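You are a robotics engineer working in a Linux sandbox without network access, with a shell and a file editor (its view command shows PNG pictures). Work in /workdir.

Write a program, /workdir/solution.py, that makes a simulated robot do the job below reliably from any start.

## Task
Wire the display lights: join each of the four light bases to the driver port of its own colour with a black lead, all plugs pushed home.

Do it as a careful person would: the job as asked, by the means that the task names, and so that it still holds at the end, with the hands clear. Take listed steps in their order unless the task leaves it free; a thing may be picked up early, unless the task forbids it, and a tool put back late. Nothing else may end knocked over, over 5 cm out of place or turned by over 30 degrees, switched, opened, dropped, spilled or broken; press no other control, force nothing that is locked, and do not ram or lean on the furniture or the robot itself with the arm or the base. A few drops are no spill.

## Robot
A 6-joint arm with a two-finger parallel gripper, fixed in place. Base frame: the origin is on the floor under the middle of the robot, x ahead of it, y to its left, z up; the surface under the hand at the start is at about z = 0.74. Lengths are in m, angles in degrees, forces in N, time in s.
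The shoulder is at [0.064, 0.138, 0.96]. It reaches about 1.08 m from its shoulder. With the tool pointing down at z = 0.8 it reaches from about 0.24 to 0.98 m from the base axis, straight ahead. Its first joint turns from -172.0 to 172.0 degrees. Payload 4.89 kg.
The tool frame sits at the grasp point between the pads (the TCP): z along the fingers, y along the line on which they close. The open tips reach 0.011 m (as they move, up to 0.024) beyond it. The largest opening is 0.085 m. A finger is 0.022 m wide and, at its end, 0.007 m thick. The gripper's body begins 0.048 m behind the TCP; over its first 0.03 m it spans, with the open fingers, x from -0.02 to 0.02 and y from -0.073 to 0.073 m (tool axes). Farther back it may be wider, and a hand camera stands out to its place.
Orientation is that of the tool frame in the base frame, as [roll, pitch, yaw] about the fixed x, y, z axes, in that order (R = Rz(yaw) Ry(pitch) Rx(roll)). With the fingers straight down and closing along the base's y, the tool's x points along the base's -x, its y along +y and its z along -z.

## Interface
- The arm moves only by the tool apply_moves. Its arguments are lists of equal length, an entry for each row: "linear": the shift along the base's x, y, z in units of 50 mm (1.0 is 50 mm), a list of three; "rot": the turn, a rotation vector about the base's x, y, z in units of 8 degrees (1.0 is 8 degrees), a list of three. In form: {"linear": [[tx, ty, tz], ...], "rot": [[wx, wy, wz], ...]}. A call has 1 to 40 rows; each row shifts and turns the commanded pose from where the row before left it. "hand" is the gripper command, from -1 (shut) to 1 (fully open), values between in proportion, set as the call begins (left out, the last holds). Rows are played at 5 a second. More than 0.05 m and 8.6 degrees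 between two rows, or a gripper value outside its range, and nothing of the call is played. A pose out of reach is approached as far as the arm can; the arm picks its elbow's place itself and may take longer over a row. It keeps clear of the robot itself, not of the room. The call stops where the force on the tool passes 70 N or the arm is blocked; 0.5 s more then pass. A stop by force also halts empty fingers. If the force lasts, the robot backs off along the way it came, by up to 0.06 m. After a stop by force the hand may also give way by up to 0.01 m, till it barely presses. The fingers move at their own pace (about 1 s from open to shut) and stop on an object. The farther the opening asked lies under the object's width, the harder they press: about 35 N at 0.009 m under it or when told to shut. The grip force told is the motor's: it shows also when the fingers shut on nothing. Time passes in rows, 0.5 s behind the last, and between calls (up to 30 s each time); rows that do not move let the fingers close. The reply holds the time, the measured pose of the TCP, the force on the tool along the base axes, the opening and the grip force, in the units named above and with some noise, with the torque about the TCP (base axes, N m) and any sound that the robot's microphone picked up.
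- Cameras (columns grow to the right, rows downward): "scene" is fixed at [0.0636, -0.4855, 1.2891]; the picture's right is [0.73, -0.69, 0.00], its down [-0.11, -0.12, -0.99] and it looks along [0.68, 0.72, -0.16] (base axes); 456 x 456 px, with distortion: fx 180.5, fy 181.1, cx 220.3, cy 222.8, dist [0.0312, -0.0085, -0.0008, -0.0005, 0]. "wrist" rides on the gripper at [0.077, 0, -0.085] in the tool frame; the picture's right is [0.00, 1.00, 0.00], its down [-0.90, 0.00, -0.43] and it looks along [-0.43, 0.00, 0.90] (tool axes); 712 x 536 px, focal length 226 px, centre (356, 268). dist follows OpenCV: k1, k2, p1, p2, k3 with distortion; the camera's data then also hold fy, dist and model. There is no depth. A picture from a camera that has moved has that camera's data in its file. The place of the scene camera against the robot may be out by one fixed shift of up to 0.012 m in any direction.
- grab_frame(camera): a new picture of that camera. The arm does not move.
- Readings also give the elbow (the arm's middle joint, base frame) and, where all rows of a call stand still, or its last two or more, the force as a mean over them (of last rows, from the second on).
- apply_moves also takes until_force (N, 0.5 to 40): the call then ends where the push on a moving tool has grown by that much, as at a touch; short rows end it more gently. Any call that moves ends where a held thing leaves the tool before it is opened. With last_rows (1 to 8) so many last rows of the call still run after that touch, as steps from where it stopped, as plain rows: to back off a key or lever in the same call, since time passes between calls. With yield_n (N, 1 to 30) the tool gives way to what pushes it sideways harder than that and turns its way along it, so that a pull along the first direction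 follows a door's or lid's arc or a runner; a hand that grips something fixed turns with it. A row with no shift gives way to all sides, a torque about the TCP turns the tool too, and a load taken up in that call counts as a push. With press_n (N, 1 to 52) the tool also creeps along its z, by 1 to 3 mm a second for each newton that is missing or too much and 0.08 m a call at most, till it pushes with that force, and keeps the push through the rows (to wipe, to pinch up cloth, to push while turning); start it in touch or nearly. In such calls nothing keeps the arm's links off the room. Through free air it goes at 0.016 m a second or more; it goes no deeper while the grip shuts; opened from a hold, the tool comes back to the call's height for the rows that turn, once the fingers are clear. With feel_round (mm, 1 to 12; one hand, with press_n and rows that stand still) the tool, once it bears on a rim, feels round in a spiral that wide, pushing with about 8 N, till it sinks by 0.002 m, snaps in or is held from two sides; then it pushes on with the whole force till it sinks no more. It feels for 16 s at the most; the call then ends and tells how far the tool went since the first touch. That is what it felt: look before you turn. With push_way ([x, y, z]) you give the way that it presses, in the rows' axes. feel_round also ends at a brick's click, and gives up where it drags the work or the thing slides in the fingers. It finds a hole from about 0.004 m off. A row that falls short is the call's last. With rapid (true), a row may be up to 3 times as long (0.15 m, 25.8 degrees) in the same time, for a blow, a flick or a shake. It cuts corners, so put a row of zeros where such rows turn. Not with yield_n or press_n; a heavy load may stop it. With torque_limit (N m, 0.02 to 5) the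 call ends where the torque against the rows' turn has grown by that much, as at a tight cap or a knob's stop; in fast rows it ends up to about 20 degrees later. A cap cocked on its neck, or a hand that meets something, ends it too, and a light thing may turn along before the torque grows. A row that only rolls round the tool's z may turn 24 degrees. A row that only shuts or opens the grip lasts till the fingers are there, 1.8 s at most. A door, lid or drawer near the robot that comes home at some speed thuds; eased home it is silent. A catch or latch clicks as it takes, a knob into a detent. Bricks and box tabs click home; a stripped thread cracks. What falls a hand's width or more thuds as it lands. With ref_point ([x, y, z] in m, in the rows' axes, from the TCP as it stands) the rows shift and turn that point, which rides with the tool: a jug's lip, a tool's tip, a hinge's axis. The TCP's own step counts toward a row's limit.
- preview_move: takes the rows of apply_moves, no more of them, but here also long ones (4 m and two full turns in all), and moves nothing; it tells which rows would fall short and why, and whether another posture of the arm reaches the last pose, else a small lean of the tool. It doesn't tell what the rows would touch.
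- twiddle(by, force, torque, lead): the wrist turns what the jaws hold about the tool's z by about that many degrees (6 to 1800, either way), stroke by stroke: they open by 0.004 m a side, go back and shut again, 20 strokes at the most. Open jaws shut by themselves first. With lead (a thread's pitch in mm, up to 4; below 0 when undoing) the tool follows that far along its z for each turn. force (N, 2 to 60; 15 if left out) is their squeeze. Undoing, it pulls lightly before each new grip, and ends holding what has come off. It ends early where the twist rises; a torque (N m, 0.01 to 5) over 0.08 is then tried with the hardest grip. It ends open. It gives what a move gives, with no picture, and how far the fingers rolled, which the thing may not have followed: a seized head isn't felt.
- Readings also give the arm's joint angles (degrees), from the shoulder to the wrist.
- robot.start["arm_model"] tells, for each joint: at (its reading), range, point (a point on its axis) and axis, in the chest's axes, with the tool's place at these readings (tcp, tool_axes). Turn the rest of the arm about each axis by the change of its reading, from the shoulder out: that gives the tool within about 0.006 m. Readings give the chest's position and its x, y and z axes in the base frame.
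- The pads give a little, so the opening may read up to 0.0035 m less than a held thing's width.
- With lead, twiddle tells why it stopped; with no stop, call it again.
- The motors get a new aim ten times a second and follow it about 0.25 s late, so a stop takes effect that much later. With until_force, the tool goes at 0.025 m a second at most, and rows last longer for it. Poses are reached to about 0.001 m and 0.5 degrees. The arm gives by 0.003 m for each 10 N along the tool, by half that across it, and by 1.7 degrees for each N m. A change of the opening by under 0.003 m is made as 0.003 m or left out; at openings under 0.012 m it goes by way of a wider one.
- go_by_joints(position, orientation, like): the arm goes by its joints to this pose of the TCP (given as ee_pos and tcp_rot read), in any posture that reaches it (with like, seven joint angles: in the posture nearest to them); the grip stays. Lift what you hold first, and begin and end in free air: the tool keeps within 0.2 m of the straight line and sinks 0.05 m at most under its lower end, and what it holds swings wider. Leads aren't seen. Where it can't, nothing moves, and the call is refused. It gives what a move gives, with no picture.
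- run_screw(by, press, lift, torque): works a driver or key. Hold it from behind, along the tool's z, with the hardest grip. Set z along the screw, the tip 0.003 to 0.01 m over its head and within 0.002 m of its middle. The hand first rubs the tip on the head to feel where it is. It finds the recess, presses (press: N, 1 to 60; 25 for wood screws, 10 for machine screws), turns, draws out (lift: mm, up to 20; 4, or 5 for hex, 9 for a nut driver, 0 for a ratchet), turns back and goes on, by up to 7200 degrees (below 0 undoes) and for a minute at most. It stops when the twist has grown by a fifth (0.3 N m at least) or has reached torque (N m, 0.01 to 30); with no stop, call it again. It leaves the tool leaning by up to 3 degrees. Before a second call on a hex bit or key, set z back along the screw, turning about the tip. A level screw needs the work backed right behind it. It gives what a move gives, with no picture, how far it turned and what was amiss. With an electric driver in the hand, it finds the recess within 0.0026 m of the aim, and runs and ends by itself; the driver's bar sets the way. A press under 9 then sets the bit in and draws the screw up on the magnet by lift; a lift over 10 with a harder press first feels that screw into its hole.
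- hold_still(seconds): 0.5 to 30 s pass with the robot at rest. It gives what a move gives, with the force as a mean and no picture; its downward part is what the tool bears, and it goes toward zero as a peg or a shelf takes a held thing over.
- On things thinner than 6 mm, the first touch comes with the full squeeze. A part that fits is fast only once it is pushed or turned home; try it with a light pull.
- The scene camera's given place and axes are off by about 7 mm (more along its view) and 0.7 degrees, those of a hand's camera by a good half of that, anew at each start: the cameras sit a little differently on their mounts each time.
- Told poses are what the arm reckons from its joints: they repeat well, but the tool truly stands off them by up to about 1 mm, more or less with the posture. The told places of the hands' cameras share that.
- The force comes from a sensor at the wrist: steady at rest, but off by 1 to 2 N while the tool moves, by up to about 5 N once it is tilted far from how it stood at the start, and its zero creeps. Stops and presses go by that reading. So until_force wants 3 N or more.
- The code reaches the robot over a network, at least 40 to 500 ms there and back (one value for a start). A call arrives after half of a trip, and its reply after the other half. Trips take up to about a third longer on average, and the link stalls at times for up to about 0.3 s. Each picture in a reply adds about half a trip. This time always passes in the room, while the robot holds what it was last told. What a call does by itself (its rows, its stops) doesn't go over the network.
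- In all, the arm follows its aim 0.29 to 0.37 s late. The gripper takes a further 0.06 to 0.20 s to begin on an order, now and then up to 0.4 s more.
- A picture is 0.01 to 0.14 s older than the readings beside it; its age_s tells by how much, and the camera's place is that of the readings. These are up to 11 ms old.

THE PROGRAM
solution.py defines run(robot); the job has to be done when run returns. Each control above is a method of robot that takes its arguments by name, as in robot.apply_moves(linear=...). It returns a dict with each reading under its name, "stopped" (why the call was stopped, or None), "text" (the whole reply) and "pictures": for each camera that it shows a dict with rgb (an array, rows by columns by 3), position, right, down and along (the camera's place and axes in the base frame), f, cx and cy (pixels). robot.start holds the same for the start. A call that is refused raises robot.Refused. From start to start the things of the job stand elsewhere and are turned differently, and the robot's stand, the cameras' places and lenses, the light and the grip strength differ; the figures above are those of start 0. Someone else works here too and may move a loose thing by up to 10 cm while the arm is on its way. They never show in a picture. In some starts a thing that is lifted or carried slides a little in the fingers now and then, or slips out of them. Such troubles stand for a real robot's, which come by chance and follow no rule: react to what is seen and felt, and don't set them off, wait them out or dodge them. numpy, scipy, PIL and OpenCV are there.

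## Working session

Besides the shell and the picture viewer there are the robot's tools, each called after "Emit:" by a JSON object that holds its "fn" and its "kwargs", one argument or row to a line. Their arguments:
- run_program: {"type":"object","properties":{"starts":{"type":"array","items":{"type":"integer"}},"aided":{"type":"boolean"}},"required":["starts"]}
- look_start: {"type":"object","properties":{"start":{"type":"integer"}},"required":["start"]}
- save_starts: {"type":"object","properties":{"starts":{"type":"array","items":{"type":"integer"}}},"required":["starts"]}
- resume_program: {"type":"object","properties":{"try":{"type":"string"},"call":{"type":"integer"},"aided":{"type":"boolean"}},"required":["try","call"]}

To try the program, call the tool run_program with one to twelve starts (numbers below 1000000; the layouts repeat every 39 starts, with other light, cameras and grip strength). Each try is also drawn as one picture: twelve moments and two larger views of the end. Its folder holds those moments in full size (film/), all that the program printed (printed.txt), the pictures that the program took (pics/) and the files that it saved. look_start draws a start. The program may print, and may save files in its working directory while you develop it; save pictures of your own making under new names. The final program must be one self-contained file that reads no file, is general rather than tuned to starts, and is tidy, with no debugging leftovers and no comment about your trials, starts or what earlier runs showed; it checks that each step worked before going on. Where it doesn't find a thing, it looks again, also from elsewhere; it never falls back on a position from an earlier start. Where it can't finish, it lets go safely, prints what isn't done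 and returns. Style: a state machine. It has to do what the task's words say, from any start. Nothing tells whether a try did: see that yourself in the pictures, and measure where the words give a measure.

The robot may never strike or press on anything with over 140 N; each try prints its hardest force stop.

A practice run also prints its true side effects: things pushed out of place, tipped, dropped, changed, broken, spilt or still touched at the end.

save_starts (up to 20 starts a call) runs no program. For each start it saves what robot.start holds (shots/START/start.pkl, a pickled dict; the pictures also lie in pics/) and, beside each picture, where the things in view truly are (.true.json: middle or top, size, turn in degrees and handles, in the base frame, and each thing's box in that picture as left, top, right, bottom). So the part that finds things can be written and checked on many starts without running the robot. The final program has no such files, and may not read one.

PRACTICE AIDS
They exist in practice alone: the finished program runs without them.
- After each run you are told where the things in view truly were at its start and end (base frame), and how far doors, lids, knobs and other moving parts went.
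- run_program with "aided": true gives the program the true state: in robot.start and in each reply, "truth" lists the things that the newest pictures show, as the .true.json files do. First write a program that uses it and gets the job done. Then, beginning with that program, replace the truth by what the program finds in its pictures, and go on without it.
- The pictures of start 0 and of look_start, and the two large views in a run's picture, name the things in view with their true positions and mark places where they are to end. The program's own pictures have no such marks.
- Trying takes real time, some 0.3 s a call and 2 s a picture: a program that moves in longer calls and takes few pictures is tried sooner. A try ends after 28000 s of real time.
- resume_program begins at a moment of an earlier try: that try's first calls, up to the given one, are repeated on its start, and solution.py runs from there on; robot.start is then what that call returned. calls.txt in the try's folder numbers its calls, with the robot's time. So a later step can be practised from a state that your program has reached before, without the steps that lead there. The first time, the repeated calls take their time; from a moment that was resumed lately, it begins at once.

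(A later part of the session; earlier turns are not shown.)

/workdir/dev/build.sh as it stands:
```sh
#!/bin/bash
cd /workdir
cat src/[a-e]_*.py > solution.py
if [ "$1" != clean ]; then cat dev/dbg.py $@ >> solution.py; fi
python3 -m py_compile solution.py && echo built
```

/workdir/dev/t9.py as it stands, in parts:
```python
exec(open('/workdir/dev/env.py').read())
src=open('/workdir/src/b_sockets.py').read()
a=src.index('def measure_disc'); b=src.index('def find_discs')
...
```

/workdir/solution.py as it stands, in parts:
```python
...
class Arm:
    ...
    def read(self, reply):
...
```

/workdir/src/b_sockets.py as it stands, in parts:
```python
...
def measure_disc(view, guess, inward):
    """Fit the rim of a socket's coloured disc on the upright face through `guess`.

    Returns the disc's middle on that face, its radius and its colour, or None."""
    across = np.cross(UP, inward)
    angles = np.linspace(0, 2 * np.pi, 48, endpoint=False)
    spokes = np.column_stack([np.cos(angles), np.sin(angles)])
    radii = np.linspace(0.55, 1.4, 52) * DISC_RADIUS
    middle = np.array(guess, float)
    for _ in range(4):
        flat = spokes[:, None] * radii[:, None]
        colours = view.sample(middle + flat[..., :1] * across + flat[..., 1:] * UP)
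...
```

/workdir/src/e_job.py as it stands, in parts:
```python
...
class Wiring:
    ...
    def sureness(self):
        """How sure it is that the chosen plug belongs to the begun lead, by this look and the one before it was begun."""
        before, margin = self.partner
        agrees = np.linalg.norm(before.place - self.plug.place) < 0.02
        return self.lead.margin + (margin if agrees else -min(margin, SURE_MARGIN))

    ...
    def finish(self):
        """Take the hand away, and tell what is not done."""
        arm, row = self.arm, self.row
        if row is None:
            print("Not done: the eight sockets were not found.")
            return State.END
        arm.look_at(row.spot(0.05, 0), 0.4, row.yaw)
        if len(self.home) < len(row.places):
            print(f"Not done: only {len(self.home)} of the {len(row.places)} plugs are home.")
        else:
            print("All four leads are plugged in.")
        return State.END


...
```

```bash
cd /workdir && python3 - <<'E'
def sub(f,a,b):
    s=open(f).read(); assert s.count(a)==1,(f,a,s.count(a)); open(f,'w').write(s.replace(a,b))
sub('src/e_job.py','''        if len(self.home) < len(row.places):
            print(f"Not done: only {len(self.home)} of the {len(row.places)} plugs are home.")
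        else:
            print("All four leads are plugged in.")
''','''        joined = [set(lead.sockets) & set(self.home) for lead in self.leads]
        missing = [pair for pair in row.pairs if set(pair) not in joined]
        for a, b in missing:
            print(f"Not done: sockets {a + 1} and {b + 1}, counted from the right, are not joined.")
        if not missing:
            print("All four leads are plugged in.")
''')
E
dev/build.sh clean; wc -l solution.py; awk 'length>120{print FILENAME":"NR": "length}' solution.py; python3 -m pyflakes solution.py 2>&1 | head; python3 - <<'E'
import re,ast,collections
s=open('/workdir/solution.py').read()
t=ast.parse(s)
names=[n.name for n in ast.walk(t) if isinstance(n,(ast.FunctionDef,ast.ClassDef))]+[x.id for n in t.body if isinstance(n,ast.Assign) for x in n.targets]+['enum','itertools','cv2','ndimage','least_squares','minimize','Rotation']
c=collections.Counter(re.findall(r'\w+',s))
print('used once:',[n for n in names if c[n]<2])
attrs=set(re.findall(r'self\.(\w+)',s)); print('attrs once:',[a for a in attrs if c[a]<2])
print([l for l in s.split('\n') if re.search(r'open\(|truth|pickle|print\(|start \d|TODO|debug',l)])
E
grep -n '"radius"\|radius=' solution.py
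```

```text
built
1189 solution.py
solution.py:914: 122
python3.13: No module named pyflakes
used once: ['find_sockets', 'calibrate', 'survey', 'plan', 'inspect', 'tow', 'insert', 'shove', 'release', 'regrip', 'unplug', 'lay_down', 'finish']
attrs once: []
['            print("Not done: the eight sockets were not found.")', '            print(f"Not done: sockets {a + 1} and {b + 1}, counted from the right, are not joined.")', '            print("All four leads are plugged in.")']
185:    return dict(place=middle, radius=radius, colour=colour / face, hole=hole.max() / colour.max())
```

```bash
cd /workdir && sed -n 914p solution.py && python3 - <<'E'
def sub(f,a,b):
    s=open(f).read(); assert s.count(a)==1,(f,a,s.count(a)); open(f,'w').write(s.replace(a,b))
sub('src/b_sockets.py','dict(place=middle, radius=radius, colour','dict(place=middle, colour')
sub('src/b_sockets.py',"Returns the disc's middle on that face, its radius and its colour, or None.","Returns the disc's middle on that face, its colour and how bright its hole is, or None.")
sub('src/e_job.py','''"""How sure it is that the chosen plug belongs to the begun lead, by this look and the one before it was begun."""''','''"""How surely the chosen plug belongs to the begun lead, by this look and the one before it was begun."""''')
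E
dev/build.sh clean; awk 'length>120{print FILENAME":"NR": "length}' solution.py; cp solution.py dev/final_028.py; md5sum solution.py; python3 -c "print([3900+39*(5*i)+k for i,k in enumerate([27,37,38,34,24,25,26,28,29,30,31,32])])"
```

```text
        """How sure it is that the chosen plug belongs to the begun lead, by this look and the one before it was begun."""
built
69ae7eea6e31f1cfeddf62c2fa733d0c  solution.py
[3927, 4132, 4328, 4519, 4704, 4900, 5096, 5293, 5489, 5685, 5881, 6077]
```

Emit:
{"fn": "run_program", "kwargs": {
  "starts": [3927,4132,4328,4519,4704,4900,5096,5293,5489,5685,5881,6077]
}}

```text
start 3927: the program ran to its end; ended at 1042 s after 529 calls; force stops 0; side effects: none; picture: runs/028_start3927/film.png
truly, at the start (base frame, m): black lead middle [0.593, 0.302, 0.742]; lead plug middle [0.709, 0.349, 0.746], turned -97.0 degrees; lead plug middle [0.693, 0.226, 0.746], turned -97.0 degrees; black lead middle [0.529, 0.087, 0.742]; lead plug middle [0.615, 0.172, 0.746], turned -76.0 degrees; lead plug middle [0.656, 0.056, 0.746], turned -78.0 degrees; black lead middle [0.547, 0.067, 0.743]; lead plug middle [0.657, 0.123, 0.746], turned -94.0 degrees; lead plug middle [0.654, -0.001, 0.746], turned -92.0 degrees; black lead middle [0.553, -0.168, 0.742]; lead plug middle [0.644, -0.081, 0.746], turned -76.0 degrees; lead plug middle [0.674, -0.202, 0.746], turned -76.0 degrees
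truly, at the end (base frame, m): black lead middle [0.659, 0.326, 0.758]; lead plug middle [0.754, 0.44, 0.779], turned -91.0 degrees; lead plug middle [0.754, 0.213, 0.78], turned -90.0 degrees; black lead middle [0.654, 0.222, 0.759]; lead plug middle [0.755, 0.32, 0.779], turned -90.0 degrees; lead plug middle [0.755, 0.129, 0.78], turned -90.0 degrees; black lead middle [0.654, 0.077, 0.759]; lead plug middle [0.756, 0.171, 0.78], turned -90.0 degrees; lead plug middle [0.755, -0.02, 0.78], turned -90.0 degrees; black lead middle [0.659, -0.027, 0.76]; lead plug middle [0.755, 0.087, 0.779], turned -90.0 degrees; lead plug middle [0.754, -0.14, 0.781], turned -90.0 degrees
All four leads are plugged in.

start 4132: the program ran to its end; ended at 861 s after 431 calls; force stops 0; side effects: none; picture: runs/028_start4132/film.png
truly, at the start (base frame, m): black lead middle [0.588, 0.35, 0.743]; lead plug middle [0.698, 0.409, 0.746], turned -91.0 degrees; lead plug middle [0.696, 0.286, 0.746], turned -93.0 degrees; black lead middle [0.634, 0.285, 0.742]; lead plug middle [0.741, 0.35, 0.746], turned -88.0 degrees; lead plug middle [0.745, 0.226, 0.746], turned -88.0 degrees; black lead middle [0.676, 0.101, 0.742]; lead plug middle [0.787, 0.16, 0.746], turned -92.0 degrees; lead plug middle [0.783, 0.036, 0.746], turned -92.0 degrees; black lead middle [0.621, -0.105, 0.742]; lead plug middle [0.694, -0.003, 0.746], turned -65.0 degrees; lead plug middle [0.746, -0.115, 0.746], turned -65.0 degrees
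truly, at the end (base frame, m): black lead middle [0.754, 0.268, 0.76]; lead plug middle [0.854, 0.37, 0.78], turned -91.0 degrees; lead plug middle [0.855, 0.179, 0.78], turned -90.0 degrees; black lead middle [0.759, 0.376, 0.758]; lead plug middle [0.855, 0.49, 0.779], turned -90.0 degrees; lead plug middle [0.855, 0.263, 0.78], turned -91.0 degrees; black lead middle [0.754, 0.125, 0.758]; lead plug middle [0.855, 0.221, 0.78], turned -90.0 degrees; lead plug middle [0.854, 0.03, 0.78], turned -90.0 degrees; black lead middle [0.758, 0.024, 0.76]; lead plug middle [0.855, 0.137, 0.779], turned -91.0 degrees; lead plug middle [0.854, -0.09, 0.78], turned -90.0 degrees
All four leads are plugged in.

start 4328: the program ran to its end; ended at 934 s after 474 calls; force stops 0; side effects: none; picture: runs/028_start4328/film.png
truly, at the start (base frame, m): black lead middle [0.593, 0.415, 0.743]; lead plug middle [0.711, 0.457, 0.746], turned -100.0 degrees; lead plug middle [0.69, 0.336, 0.746], turned -101.0 degrees; black lead middle [0.617, 0.322, 0.743]; lead plug middle [0.714, 0.401, 0.746], turned -81.0 degrees; lead plug middle [0.735, 0.279, 0.746], turned -81.0 degrees; black lead middle [0.666, 0.256, 0.742]; lead plug middle [0.778, 0.313, 0.746], turned -93.0 degrees; lead plug middle [0.772, 0.189, 0.746], turned -93.0 degrees; black lead middle [0.693, -0.112, 0.742]; lead plug middle [0.775, -0.017, 0.746], turned -70.0 degrees
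truly, at the end (base frame, m): black lead middle [0.709, 0.425, 0.759]; lead plug middle [0.804, 0.54, 0.78], turned -89.0 degrees; lead plug middle [0.805, 0.313, 0.78], turned -91.0 degrees; black lead middle [0.705, 0.325, 0.758]; lead plug middle [0.805, 0.42, 0.78], turned -90.0 degrees; lead plug middle [0.805, 0.229, 0.779], turned -91.0 degrees; black lead middle [0.704, 0.18, 0.757]; lead plug middle [0.805, 0.271, 0.779], turned -90.0 degrees; lead plug middle [0.805, 0.08, 0.779], turned -91.0 degrees; black lead middle [0.709, 0.073, 0.76]; lead plug middle [0.805, 0.187, 0.78], turned -90.0 degrees; lead plug middle [0.805, -0.04, 0.78], turned -90.0 degrees
All four leads are plugged in.

start 4519: the program ran to its end; ended at 979 s after 450 calls; force stops 0; side effects: none; picture: runs/028_start4519/film.png
truly, at the start (base frame, m): black lead middle [0.623, -0.026, 0.742]; lead plug middle [0.743, 0.009, 0.746], turned -103.0 degrees; lead plug middle [0.715, -0.111, 0.746], turned -103.0 degrees; black lead middle [0.636, -0.094, 0.743]; lead plug middle [0.749, -0.04, 0.746], turned -94.0 degrees; black lead middle [0.63, -0.271, 0.743]; lead plug middle [0.727, -0.348, 0.746], turned -98.0 degrees; black lead middle [0.647, -0.37, 0.742]; lead plug middle [0.759, -0.313, 0.746], turned -93.0 degrees; lead plug middle [0.753, -0.437, 0.746], turned -93.0 degrees
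truly, at the end (base frame, m): black lead middle [0.709, -0.024, 0.758]; lead plug middle [0.804, 0.09, 0.78], turned -90.0 degrees; lead plug middle [0.805, -0.137, 0.78], turned -90.0 degrees; black lead middle [0.704, -0.124, 0.759]; lead plug middle [0.805, -0.03, 0.78], turned -90.0 degrees; lead plug middle [0.804, -0.221, 0.78], turned -90.0 degrees; black lead middle [0.703, -0.275, 0.758]; lead plug middle [0.804, -0.179, 0.78], turned -90.0 degrees; lead plug middle [0.805, -0.37, 0.779], turned -90.0 degrees; black lead middle [0.709, -0.375, 0.758]; lead plug middle [0.804, -0.263, 0.78], turned -89.0 degrees; lead plug middle [0.805, -0.49, 0.78], turned -90.0 degrees
All four leads are plugged in.

start 4704: the program ran to its end; ended at 931 s after 423 calls; force stops 0; side effects: none; picture: runs/028_start4704/film.png
truly, at the start (base frame, m): black lead middle [0.535, 0.231, 0.743]; lead plug middle [0.588, 0.334, 0.746], turned -69.0 degrees; lead plug middle [0.67, 0.234, 0.746], turned -59.0 degrees; black lead middle [0.543, 0.223, 0.742]; lead plug middle [0.663, 0.285, 0.746], turned -84.0 degrees; lead plug middle [0.641, 0.161, 0.746], turned -90.0 degrees; black lead middle [0.552, 0.045, 0.743]; lead plug middle [0.653, 0.12, 0.746], turned -83.0 degrees; lead plug middle [0.667, -0.002, 0.746], turned -81.0 degrees; black lead middle [0.593, -0.052, 0.742]; lead plug middle [0.687, 0.032, 0.746], turned -77.0 degrees; lead plug middle [0.713, -0.089, 0.746], turned -78.0 degrees
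truly, at the end (base frame, m): black lead middle [0.66, 0.326, 0.759]; lead plug middle [0.755, 0.44, 0.78], turned -91.0 degrees; lead plug middle [0.755, 0.213, 0.78], turned -90.0 degrees; black lead middle [0.654, 0.224, 0.758]; lead plug middle [0.755, 0.32, 0.78], turned -90.0 degrees; lead plug middle [0.755, 0.129, 0.78], turned -90.0 degrees; black lead middle [0.653, 0.075, 0.762]; lead plug middle [0.755, 0.171, 0.78], turned -90.0 degrees; lead plug middle [0.755, -0.02, 0.78], turned -91.0 degrees; black lead middle [0.659, -0.026, 0.759]; lead plug middle [0.755, 0.087, 0.78], turned -90.0 degrees; lead plug middle [0.754, -0.14, 0.78], turned -91.0 degrees
All four leads are plugged in.

start 4900: the program ran to its end; ended at 931 s after 460 calls; force stops 0; side effects: none; picture: runs/028_start4900/film.png
truly, at the start (base frame, m): black lead middle [0.641, 0.46, 0.742]; lead plug middle [0.725, 0.553, 0.746], turned -72.0 degrees; lead plug middle [0.764, 0.435, 0.746], turned -72.0 degrees; black lead middle [0.568, 0.236, 0.743]; lead plug middle [0.688, 0.274, 0.746], turned -102.0 degrees; lead plug middle [0.662, 0.153, 0.746], turned -103.0 degrees; black lead middle [0.657, 0.135, 0.742]; lead plug middle [0.777, 0.173, 0.746], turned -102.0 degrees; lead plug middle [0.751, 0.052, 0.746], turned -102.0 degrees; black lead middle [0.588, -0.016, 0.742]; lead plug middle [0.652, 0.091, 0.746], turned -60.0 degrees; lead plug middle [0.713, -0.016, 0.746], turned -60.0 degrees
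truly, at the end (base frame, m): black lead middle [0.709, 0.377, 0.759]; lead plug middle [0.804, 0.49, 0.78], turned -90.0 degrees; lead plug middle [0.805, 0.263, 0.78], turned -91.0 degrees; black lead middle [0.704, 0.274, 0.758]; lead plug middle [0.805, 0.37, 0.779], turned -90.0 degrees; lead plug middle [0.805, 0.179, 0.78], turned -90.0 degrees; black lead middle [0.709, 0.024, 0.759]; lead plug middle [0.804, 0.137, 0.78], turned -90.0 degrees; lead plug middle [0.805, -0.09, 0.78], turned -91.0 degrees; black lead middle [0.704, 0.128, 0.759]; lead plug middle [0.805, 0.22, 0.78], turned -90.0 degrees; lead plug middle [0.804, 0.029, 0.78], turned -89.0 degrees
All four leads are plugged in.

start 5096: the program ran to its end; ended at 896 s after 443 calls; force stops 0; side effects: none; picture: runs/028_start5096/film.png
truly, at the start (base frame, m): black lead middle [0.616, 0.389, 0.742]; lead plug middle [0.733, 0.435, 0.746], turned -98.0 degrees; lead plug middle [0.715, 0.312, 0.746], turned -98.0 degrees; black lead middle [0.571, 0.118, 0.743]; lead plug middle [0.695, 0.138, 0.746], turned -110.0 degrees; lead plug middle [0.652, 0.023, 0.746], turned -112.0 degrees; black lead middle [0.638, 0.051, 0.742]; lead plug middle [0.76, 0.08, 0.746], turned -106.0 degrees; lead plug middle [0.726, -0.039, 0.746], turned -106.0 degrees; black lead middle [0.639, -0.123, 0.742]; lead plug middle [0.764, -0.117, 0.746], turned -117.0 degrees; lead plug middle [0.707, -0.228, 0.746], turned -117.0 degrees
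truly, at the end (base frame, m): black lead middle [0.709, 0.277, 0.759]; lead plug middle [0.805, 0.39, 0.78], turned -90.0 degrees; lead plug middle [0.805, 0.163, 0.78], turned -90.0 degrees; black lead middle [0.704, 0.173, 0.757]; lead plug middle [0.805, 0.27, 0.78], turned -90.0 degrees; lead plug middle [0.805, 0.079, 0.779], turned -91.0 degrees; black lead middle [0.704, 0.025, 0.759]; lead plug middle [0.805, 0.121, 0.78], turned -90.0 degrees; lead plug middle [0.805, -0.07, 0.78], turned -91.0 degrees; black lead middle [0.709, -0.077, 0.76]; lead plug middle [0.804, 0.037, 0.78], turned -90.0 degrees; lead plug middle [0.805, -0.19, 0.78], turned -91.0 degrees
All four leads are plugged in.

start 5293: the program ran to its end; ended at 870 s after 419 calls; force stops 0; side effects: none; picture: runs/028_start5293/film.png
truly, at the start (base frame, m): black lead middle [0.496, 0.334, 0.743]; lead plug middle [0.584, 0.423, 0.746], turned -74.0 degrees; lead plug middle [0.618, 0.303, 0.746], turned -74.0 degrees; black lead middle [0.668, 0.317, 0.743]; lead plug middle [0.78, 0.402, 0.746], turned -97.0 degrees; lead plug middle [0.764, 0.28, 0.746], turned -97.0 degrees; black lead middle [0.608, 0.118, 0.742]; lead plug middle [0.707, 0.194, 0.746], turned -82.0 degrees; lead plug middle [0.724, 0.071, 0.746], turned -82.0 degrees; black lead middle [0.663, -0.081, 0.742]; lead plug middle [0.781, -0.039, 0.746], turned -100.0 degrees; lead plug middle [0.759, -0.161, 0.746], turned -100.0 degrees
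truly, at the end (base frame, m): black lead middle [0.704, 0.278, 0.76]; lead plug middle [0.804, 0.37, 0.78], turned -90.0 degrees; lead plug middle [0.805, 0.179, 0.78], turned -91.0 degrees; black lead middle [0.714, 0.357, 0.762]; lead plug middle [0.805, 0.49, 0.78], turned -90.0 degrees; lead plug middle [0.805, 0.263, 0.78], turned -91.0 degrees; black lead middle [0.704, 0.127, 0.758]; lead plug middle [0.806, 0.221, 0.78], turned -90.0 degrees; lead plug middle [0.805, 0.03, 0.78], turned -91.0 degrees; black lead middle [0.709, 0.023, 0.76]; lead plug middle [0.806, 0.137, 0.779], turned -90.0 degrees; lead plug middle [0.805, -0.09, 0.78], turned -90.0 degrees
All four leads are plugged in.

start 5489: the program ran to its end; ended at 803 s after 428 calls; force stops 0; side effects: none; picture: runs/028_start5489/film.png
truly, at the start (base frame, m): black lead middle [0.605, 0.412, 0.742]; lead plug middle [0.651, 0.529, 0.746], turned -51.0 degrees; lead plug middle [0.729, 0.432, 0.746], turned -51.0 degrees; black lead middle [0.626, 0.171, 0.743]; lead plug middle [0.741, 0.222, 0.746], turned -95.0 degrees; lead plug middle [0.728, 0.099, 0.746], turned -96.0 degrees; black lead middle [0.639, 0.254, 0.742]; lead plug middle [0.764, 0.262, 0.746], turned -116.0 degrees; lead plug middle [0.71, 0.151, 0.746], turned -116.0 degrees; black lead middle [0.622, -0.037, 0.742]; lead plug middle [0.735, 0.018, 0.746], turned -94.0 degrees; lead plug middle [0.727, -0.106, 0.746], turned -94.0 degrees
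truly, at the end (base frame, m): black lead middle [0.709, 0.377, 0.759]; lead plug middle [0.805, 0.49, 0.779], turned -90.0 degrees; lead plug middle [0.804, 0.263, 0.78], turned -90.0 degrees; black lead middle [0.704, 0.127, 0.759]; lead plug middle [0.805, 0.221, 0.78], turned -90.0 degrees; lead plug middle [0.805, 0.03, 0.78], turned -90.0 degrees; black lead middle [0.704, 0.274, 0.757]; lead plug middle [0.806, 0.37, 0.78], turned -90.0 degrees; lead plug middle [0.804, 0.179, 0.78], turned -90.0 degrees; black lead middle [0.71, 0.024, 0.758]; lead plug middle [0.806, 0.137, 0.78], turned -90.0 degrees; lead plug middle [0.805, -0.09, 0.779], turned -90.0 degrees
All four leads are plugged in.

start 5685: the program ran to its end; ended at 832 s after 403 calls; force stops 0; side effects: none; picture: runs/028_start5685/film.png
truly, at the start (base frame, m): black lead middle [0.721, 0.474, 0.742]; lead plug middle [0.831, 0.535, 0.746], turned -90.0 degrees; lead plug middle [0.83, 0.411, 0.746], turned -90.0 degrees; black lead middle [0.646, 0.136, 0.743]; lead plug middle [0.729, 0.229, 0.746], turned -70.0 degrees; lead plug middle [0.769, 0.114, 0.746], turned -74.0 degrees; black lead middle [0.712, 0.104, 0.742]; lead plug middle [0.822, 0.162, 0.746], turned -91.0 degrees; lead plug middle [0.821, 0.038, 0.746], turned -91.0 degrees; black lead middle [0.634, -0.08, 0.742]; lead plug middle [0.741, -0.013, 0.746], turned -87.0 degrees; lead plug middle [0.746, -0.137, 0.746], turned -87.0 degrees
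truly, at the end (base frame, m): black lead middle [0.76, 0.377, 0.758]; lead plug middle [0.856, 0.49, 0.78], turned -90.0 degrees; lead plug middle [0.855, 0.263, 0.78], turned -90.0 degrees; black lead middle [0.754, 0.273, 0.759]; lead plug middle [0.855, 0.37, 0.78], turned -89.0 degrees; lead plug middle [0.855, 0.179, 0.779], turned -90.0 degrees; black lead middle [0.754, 0.125, 0.758]; lead plug middle [0.855, 0.221, 0.78], turned -90.0 degrees; lead plug middle [0.855, 0.03, 0.78], turned -90.0 degrees; black lead middle [0.759, 0.024, 0.76]; lead plug middle [0.855, 0.137, 0.78], turned -90.0 degrees; lead plug middle [0.855, -0.09, 0.78], turned -90.0 degrees
All four leads are plugged in.

start 5881: the program ran to its end; ended at 917 s after 451 calls; force stops 0; side effects: none; picture: runs/028_start5881/film.png
truly, at the start (base frame, m): black lead middle [0.57, 0.338, 0.742]; lead plug middle [0.63, 0.448, 0.746], turned -58.0 degrees; lead plug middle [0.695, 0.342, 0.746], turned -58.0 degrees; black lead middle [0.539, 0.29, 0.743]; lead plug middle [0.628, 0.379, 0.746], turned -72.0 degrees; lead plug middle [0.659, 0.26, 0.746], turned -75.0 degrees; black lead middle [0.521, 0.218, 0.744]; lead plug middle [0.611, 0.312, 0.746], turned -73.0 degrees; lead plug middle [0.641, 0.181, 0.746], turned -76.0 degrees; black lead middle [0.562, -0.024, 0.742]; lead plug middle [0.637, 0.077, 0.746], turned -66.0 degrees; lead plug middle [0.687, -0.037, 0.746], turned -66.0 degrees
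truly, at the end (base frame, m): black lead middle [0.66, 0.42, 0.757]; lead plug middle [0.755, 0.54, 0.78], turned -90.0 degrees; lead plug middle [0.754, 0.313, 0.78], turned -90.0 degrees; black lead middle [0.654, 0.324, 0.759]; lead plug middle [0.755, 0.42, 0.78], turned -90.0 degrees; lead plug middle [0.755, 0.229, 0.78], turned -91.0 degrees; black lead middle [0.654, 0.177, 0.759]; lead plug middle [0.755, 0.271, 0.78], turned -90.0 degrees; lead plug middle [0.755, 0.08, 0.78], turned -90.0 degrees; black lead middle [0.659, 0.073, 0.758]; lead plug middle [0.755, 0.187, 0.779], turned -90.0 degrees; lead plug middle [0.754, -0.04, 0.78], turned -90.0 degrees
All four leads are plugged in.

start 6077: the program ran to its end; ended at 853 s after 478 calls; force stops 0; side effects: none; picture: runs/028_start6077/film.png
truly, at the start (base frame, m): black lead middle [0.661, 0.295, 0.743]; lead plug middle [0.777, 0.344, 0.746], turned -97.0 degrees; lead plug middle [0.762, 0.221, 0.746], turned -97.0 degrees; black lead middle [0.643, 0.251, 0.742]; lead plug middle [0.765, 0.28, 0.746], turned -106.0 degrees; lead plug middle [0.731, 0.161, 0.746], turned -106.0 degrees; black lead middle [0.605, 0.033, 0.742]; lead plug middle [0.668, 0.142, 0.746], turned -60.0 degrees; lead plug middle [0.731, 0.035, 0.746], turned -60.0 degrees; black lead middle [0.598, -0.118, 0.742]; lead plug middle [0.694, -0.038, 0.746], turned -79.0 degrees; lead plug middle [0.717, -0.159, 0.746], turned -79.0 degrees
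truly, at the end (base frame, m): black lead middle [0.709, 0.327, 0.76]; lead plug middle [0.804, 0.44, 0.78], turned -90.0 degrees; lead plug middle [0.805, 0.213, 0.78], turned -90.0 degrees; black lead middle [0.704, 0.222, 0.758]; lead plug middle [0.804, 0.32, 0.779], turned -90.0 degrees; lead plug middle [0.805, 0.129, 0.78], turned -90.0 degrees; black lead middle [0.704, 0.078, 0.759]; lead plug middle [0.805, 0.171, 0.779], turned -90.0 degrees; lead plug middle [0.804, -0.02, 0.78], turned -90.0 degrees; black lead middle [0.709, -0.027, 0.759]; lead plug middle [0.805, 0.087, 0.779], turned -90.0 degrees; lead plug middle [0.805, -0.14, 0.78], turned -90.0 degrees
All four leads are plugged in.
```

```bash
cd /workdir && md5sum solution.py && head -c 900 runs/028_start3927/calls.txt; echo; ls runs/028_start3927 runs/028_start3927/film; for r in runs/028*; do echo $r snap $(grep -c -i snap $r/calls.txt) other: $(grep -o -i 'thud\|pop\b\|crack\|left the tool\|slip\w*\|refus\w*' $r/calls.txt | sort | uniq -c | tr '\n' ' ') pics $(ls $r/pics/*.png | wc -l); done
```

```text
69ae7eea6e31f1cfeddf62c2fa733d0c  solution.py
1 2.1 s apply_moves
2 2.3 s grab_frame
3 4.4 s apply_moves
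4 4.6 s grab_frame
5 7.2 s apply_moves
6 7.4 s grab_frame
7 10.4 s apply_moves
8 10.6 s grab_frame
9 12.8 s apply_moves
10 13.0 s grab_frame
11 15.2 s apply_moves
12 15.4 s grab_frame
13 18.3 s apply_moves
14 18.5 s grab_frame
15 21.3 s apply_moves
16 21.5 s grab_frame
17 23.8 s apply_moves
18 24.1 s grab_frame
19 26.9 s apply_moves
20 27.0 s grab_frame
21 29.8 s apply_moves
22 29.9 s grab_frame
23 32.6 s apply_moves
24 32.8 s grab_frame
25 35.5 s apply_moves
26 35.7 s grab_frame
27 38.0 s apply_moves
28 38.2 s grab_frame
29 49.9 s apply_moves
30 50.1 s grab_frame
31 52.2 s apply_moves
32 52.4 s grab_frame
33 54.4 s apply_moves
34 54.6 s grab_frame
35 56.7 s apply_moves
36 56.9 s grab_frame
37 59.0 s apply_moves
38 63.5 s apply_moves
39 64.9 s apply_moves
40 66.6 s apply_moves
41 69.2 s apply_moves
42 70.6 s apply_moves
43 72.8 s
runs/028_start3927:
calls.txt
film
film.png
pics
printed.txt
solution.py

runs/028_start3927/film:
00_0s.png
01_36s.png
02_69s.png
03_112s.png
04_173s.png
05_245s.png
06_308s.png
07_440s.png
08_613s.png
09_808s.png
10_905s.png
11_1042s.png
runs/028_start3927 snap 0 other: pics 123
runs/028_start4132 snap 0 other: pics 112
runs/028_start4328 snap 0 other: pics 119
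runs/028_start4519 snap 0 other: pics 120
runs/028_start4704 snap 0 other: pics 112
runs/028_start4900 snap 0 other: pics 119
runs/028_start5096 snap 0 other: pics 112
runs/028_start5293 snap 0 other: pics 112
runs/028_start5489 snap 0 other: pics 112
runs/028_start5685 snap 0 other: pics 105
runs/028_start5881 snap 0 other: pics 119
runs/028_start6077 snap 0 other: pics 112
```

View /workdir/runs/028_start3927/film.png

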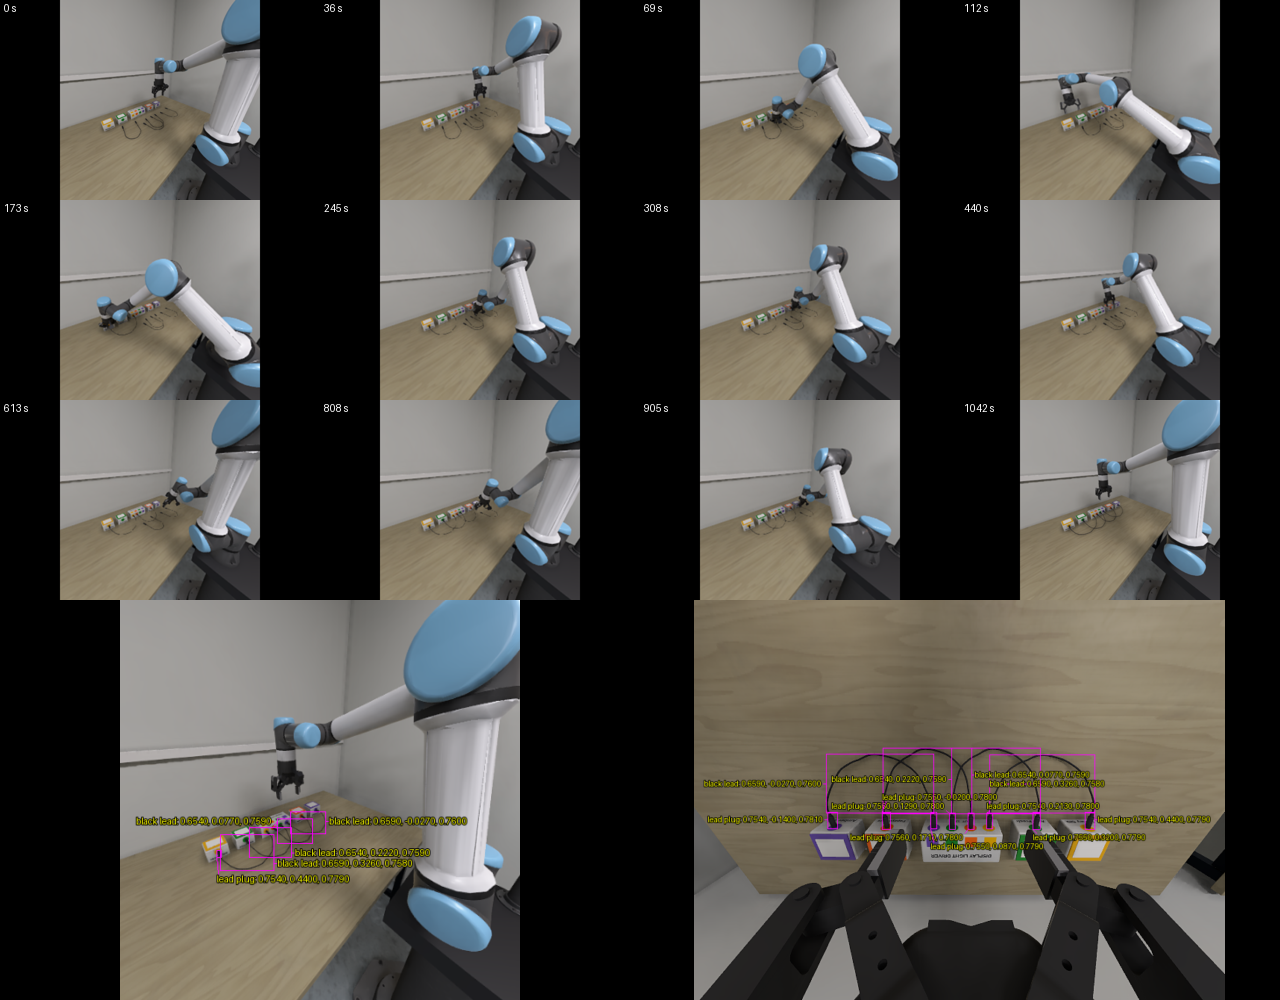

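```bash
cd /workdir && python3 - <<'E'
import glob,cv2,numpy as np,itertools
ims=[]
for r in sorted(glob.glob('runs/028*')):
    c=[l.split()[-1] for l in open(r+'/calls.txt')]
    runs=[(k,len(list(g))) for k,g in itertools.groupby(c)]
    out=[];n=0
    for k,m in runs:
        if k=='grab_frame': n+=m
        elif m>1: out.append('L%d m%d'%(n,m)); n=0
    print(r[-4:],' '.join(out))
    im=cv2.imread(sorted(glob.glob(r+'/pics/*wrist.png'))[-1])[170:350,130:590]
    im=cv2.resize(im,None,fx=1.25,fy=1.25,interpolation=cv2.INTER_CUBIC)
    cv2.putText(im,r[-4:],(4,16),0,0.55,(0,0,255),2); ims.append(im)
cv2.imwrite('dev/v.png',np.vstack([np.hstack(ims[i:i+3]) for i in range(0,12,3)]))
E
```

```text
3927 L18 m26 L11 m25 L11 m54 L7 m11 L11 m31 L11 m26 L11 m29 L11 m27 L11 m41 L11 m27
4132 L18 m26 L11 m26 L11 m25 L11 m28 L11 m25 L11 m25 L7 m12 L11 m27 L11 m26
4328 L18 m26 L11 m26 L7 m11 L11 m23 L11 m27 L11 m43 L11 m25 L11 m28 L7 m12 L11 m29
4519 L19 m22 L11 m26 L11 m27 L11 m25 L11 m26 L7 m10 L7 m11 L11 m27 L11 m26 L11 m24
4704 L18 m25 L11 m24 L11 m26 L11 m27 L11 m27 L7 m11 L11 m27 L11 m23 L11 m22
4900 L18 m24 L11 m30 L7 m10 L11 m28 L11 m27 L11 m25 L11 m27 L7 m11 L11 m27 L11 m27
5096 L18 m26 L11 m27 L11 m43 L7 m11 L11 m23 L11 m25 L11 m26 L11 m26 L11 m25
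5293 L18 m21 L11 m25 L11 m26 L11 m25 L11 m25 L11 m26 L11 m24 L7 m12 L11 m24
5489 L18 m25 L11 m26 L11 m23 L11 m25 L11 m28 L7 m12 L11 m26 L11 m27 L11 m25
5685 L18 m25 L11 m25 L11 m28 L11 m25 L11 m24 L11 m27 L11 m25 L11 m26
5881 L18 m26 L11 m25 L11 m25 L11 m26 L11 m25 L11 m25 L7 m10 L11 m27 L7 m10 L11 m28
6077 L18 m25 L11 m26 L11 m74 L11 m25 L7 m11 L11 m27 L11 m26 L11 m27 L11 m26
```

View /workdir/dev/v.png

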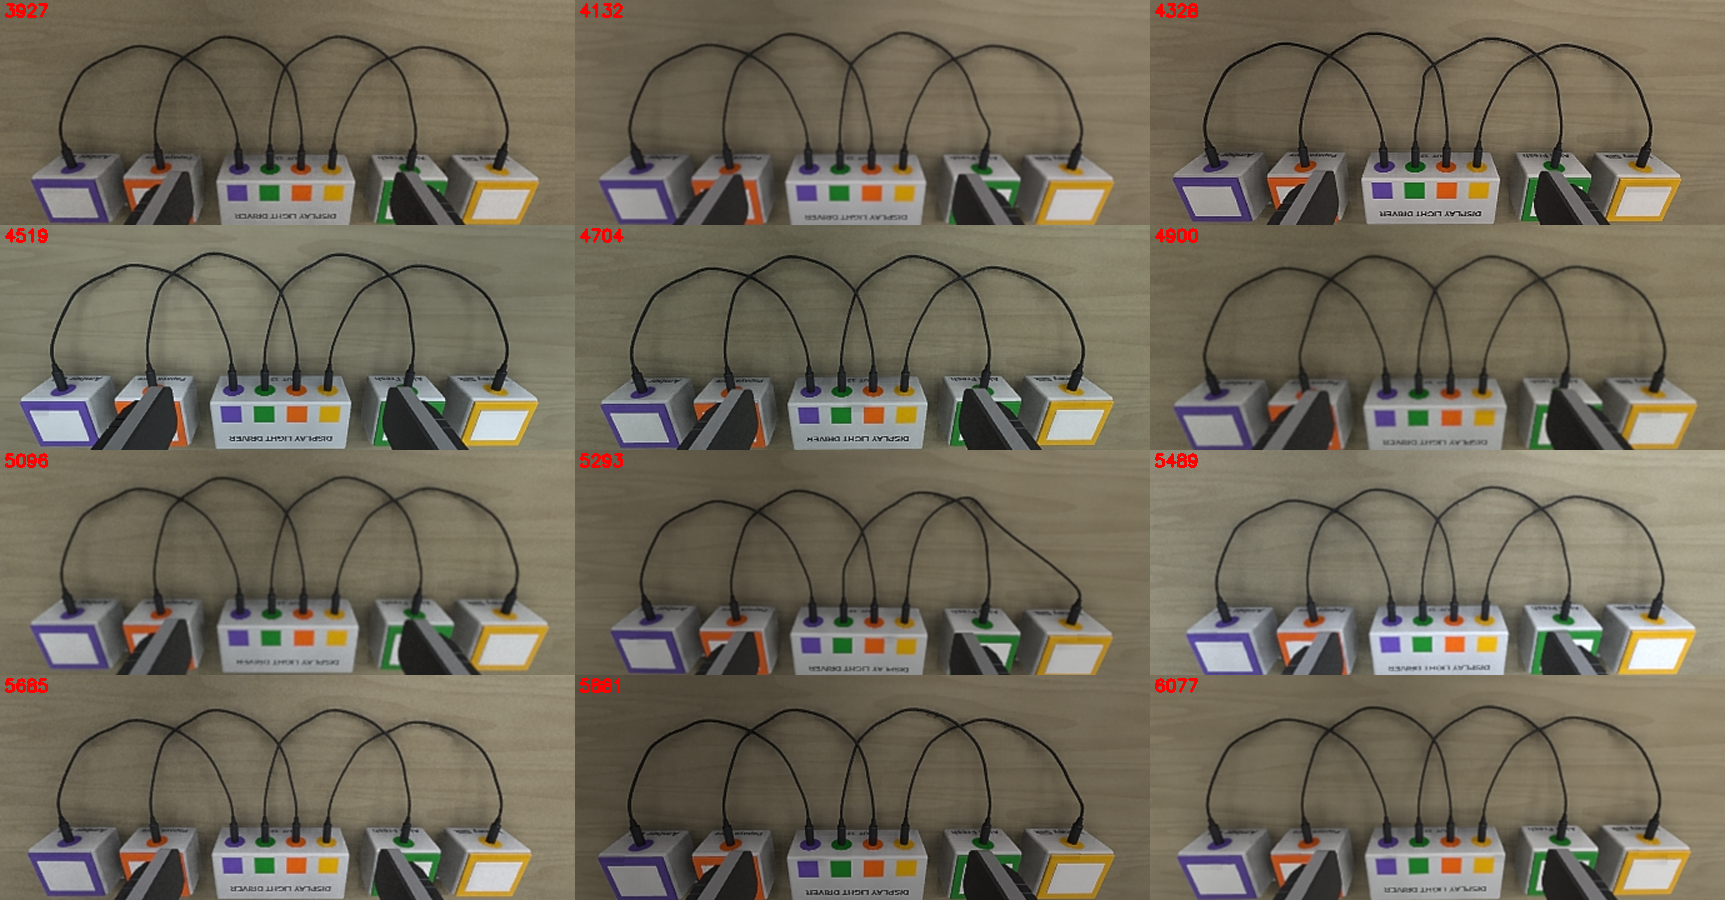

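```bash
cd /workdir && md5sum solution.py dev/final_028.py && python3 -c "import ast;ast.parse(open('solution.py').read());print('parses')" && wc -l solution.py
```

```text
69ae7eea6e31f1cfeddf62c2fa733d0c  solution.py
69ae7eea6e31f1cfeddf62c2fa733d0c  dev/final_028.py
parses
1189 solution.py
```

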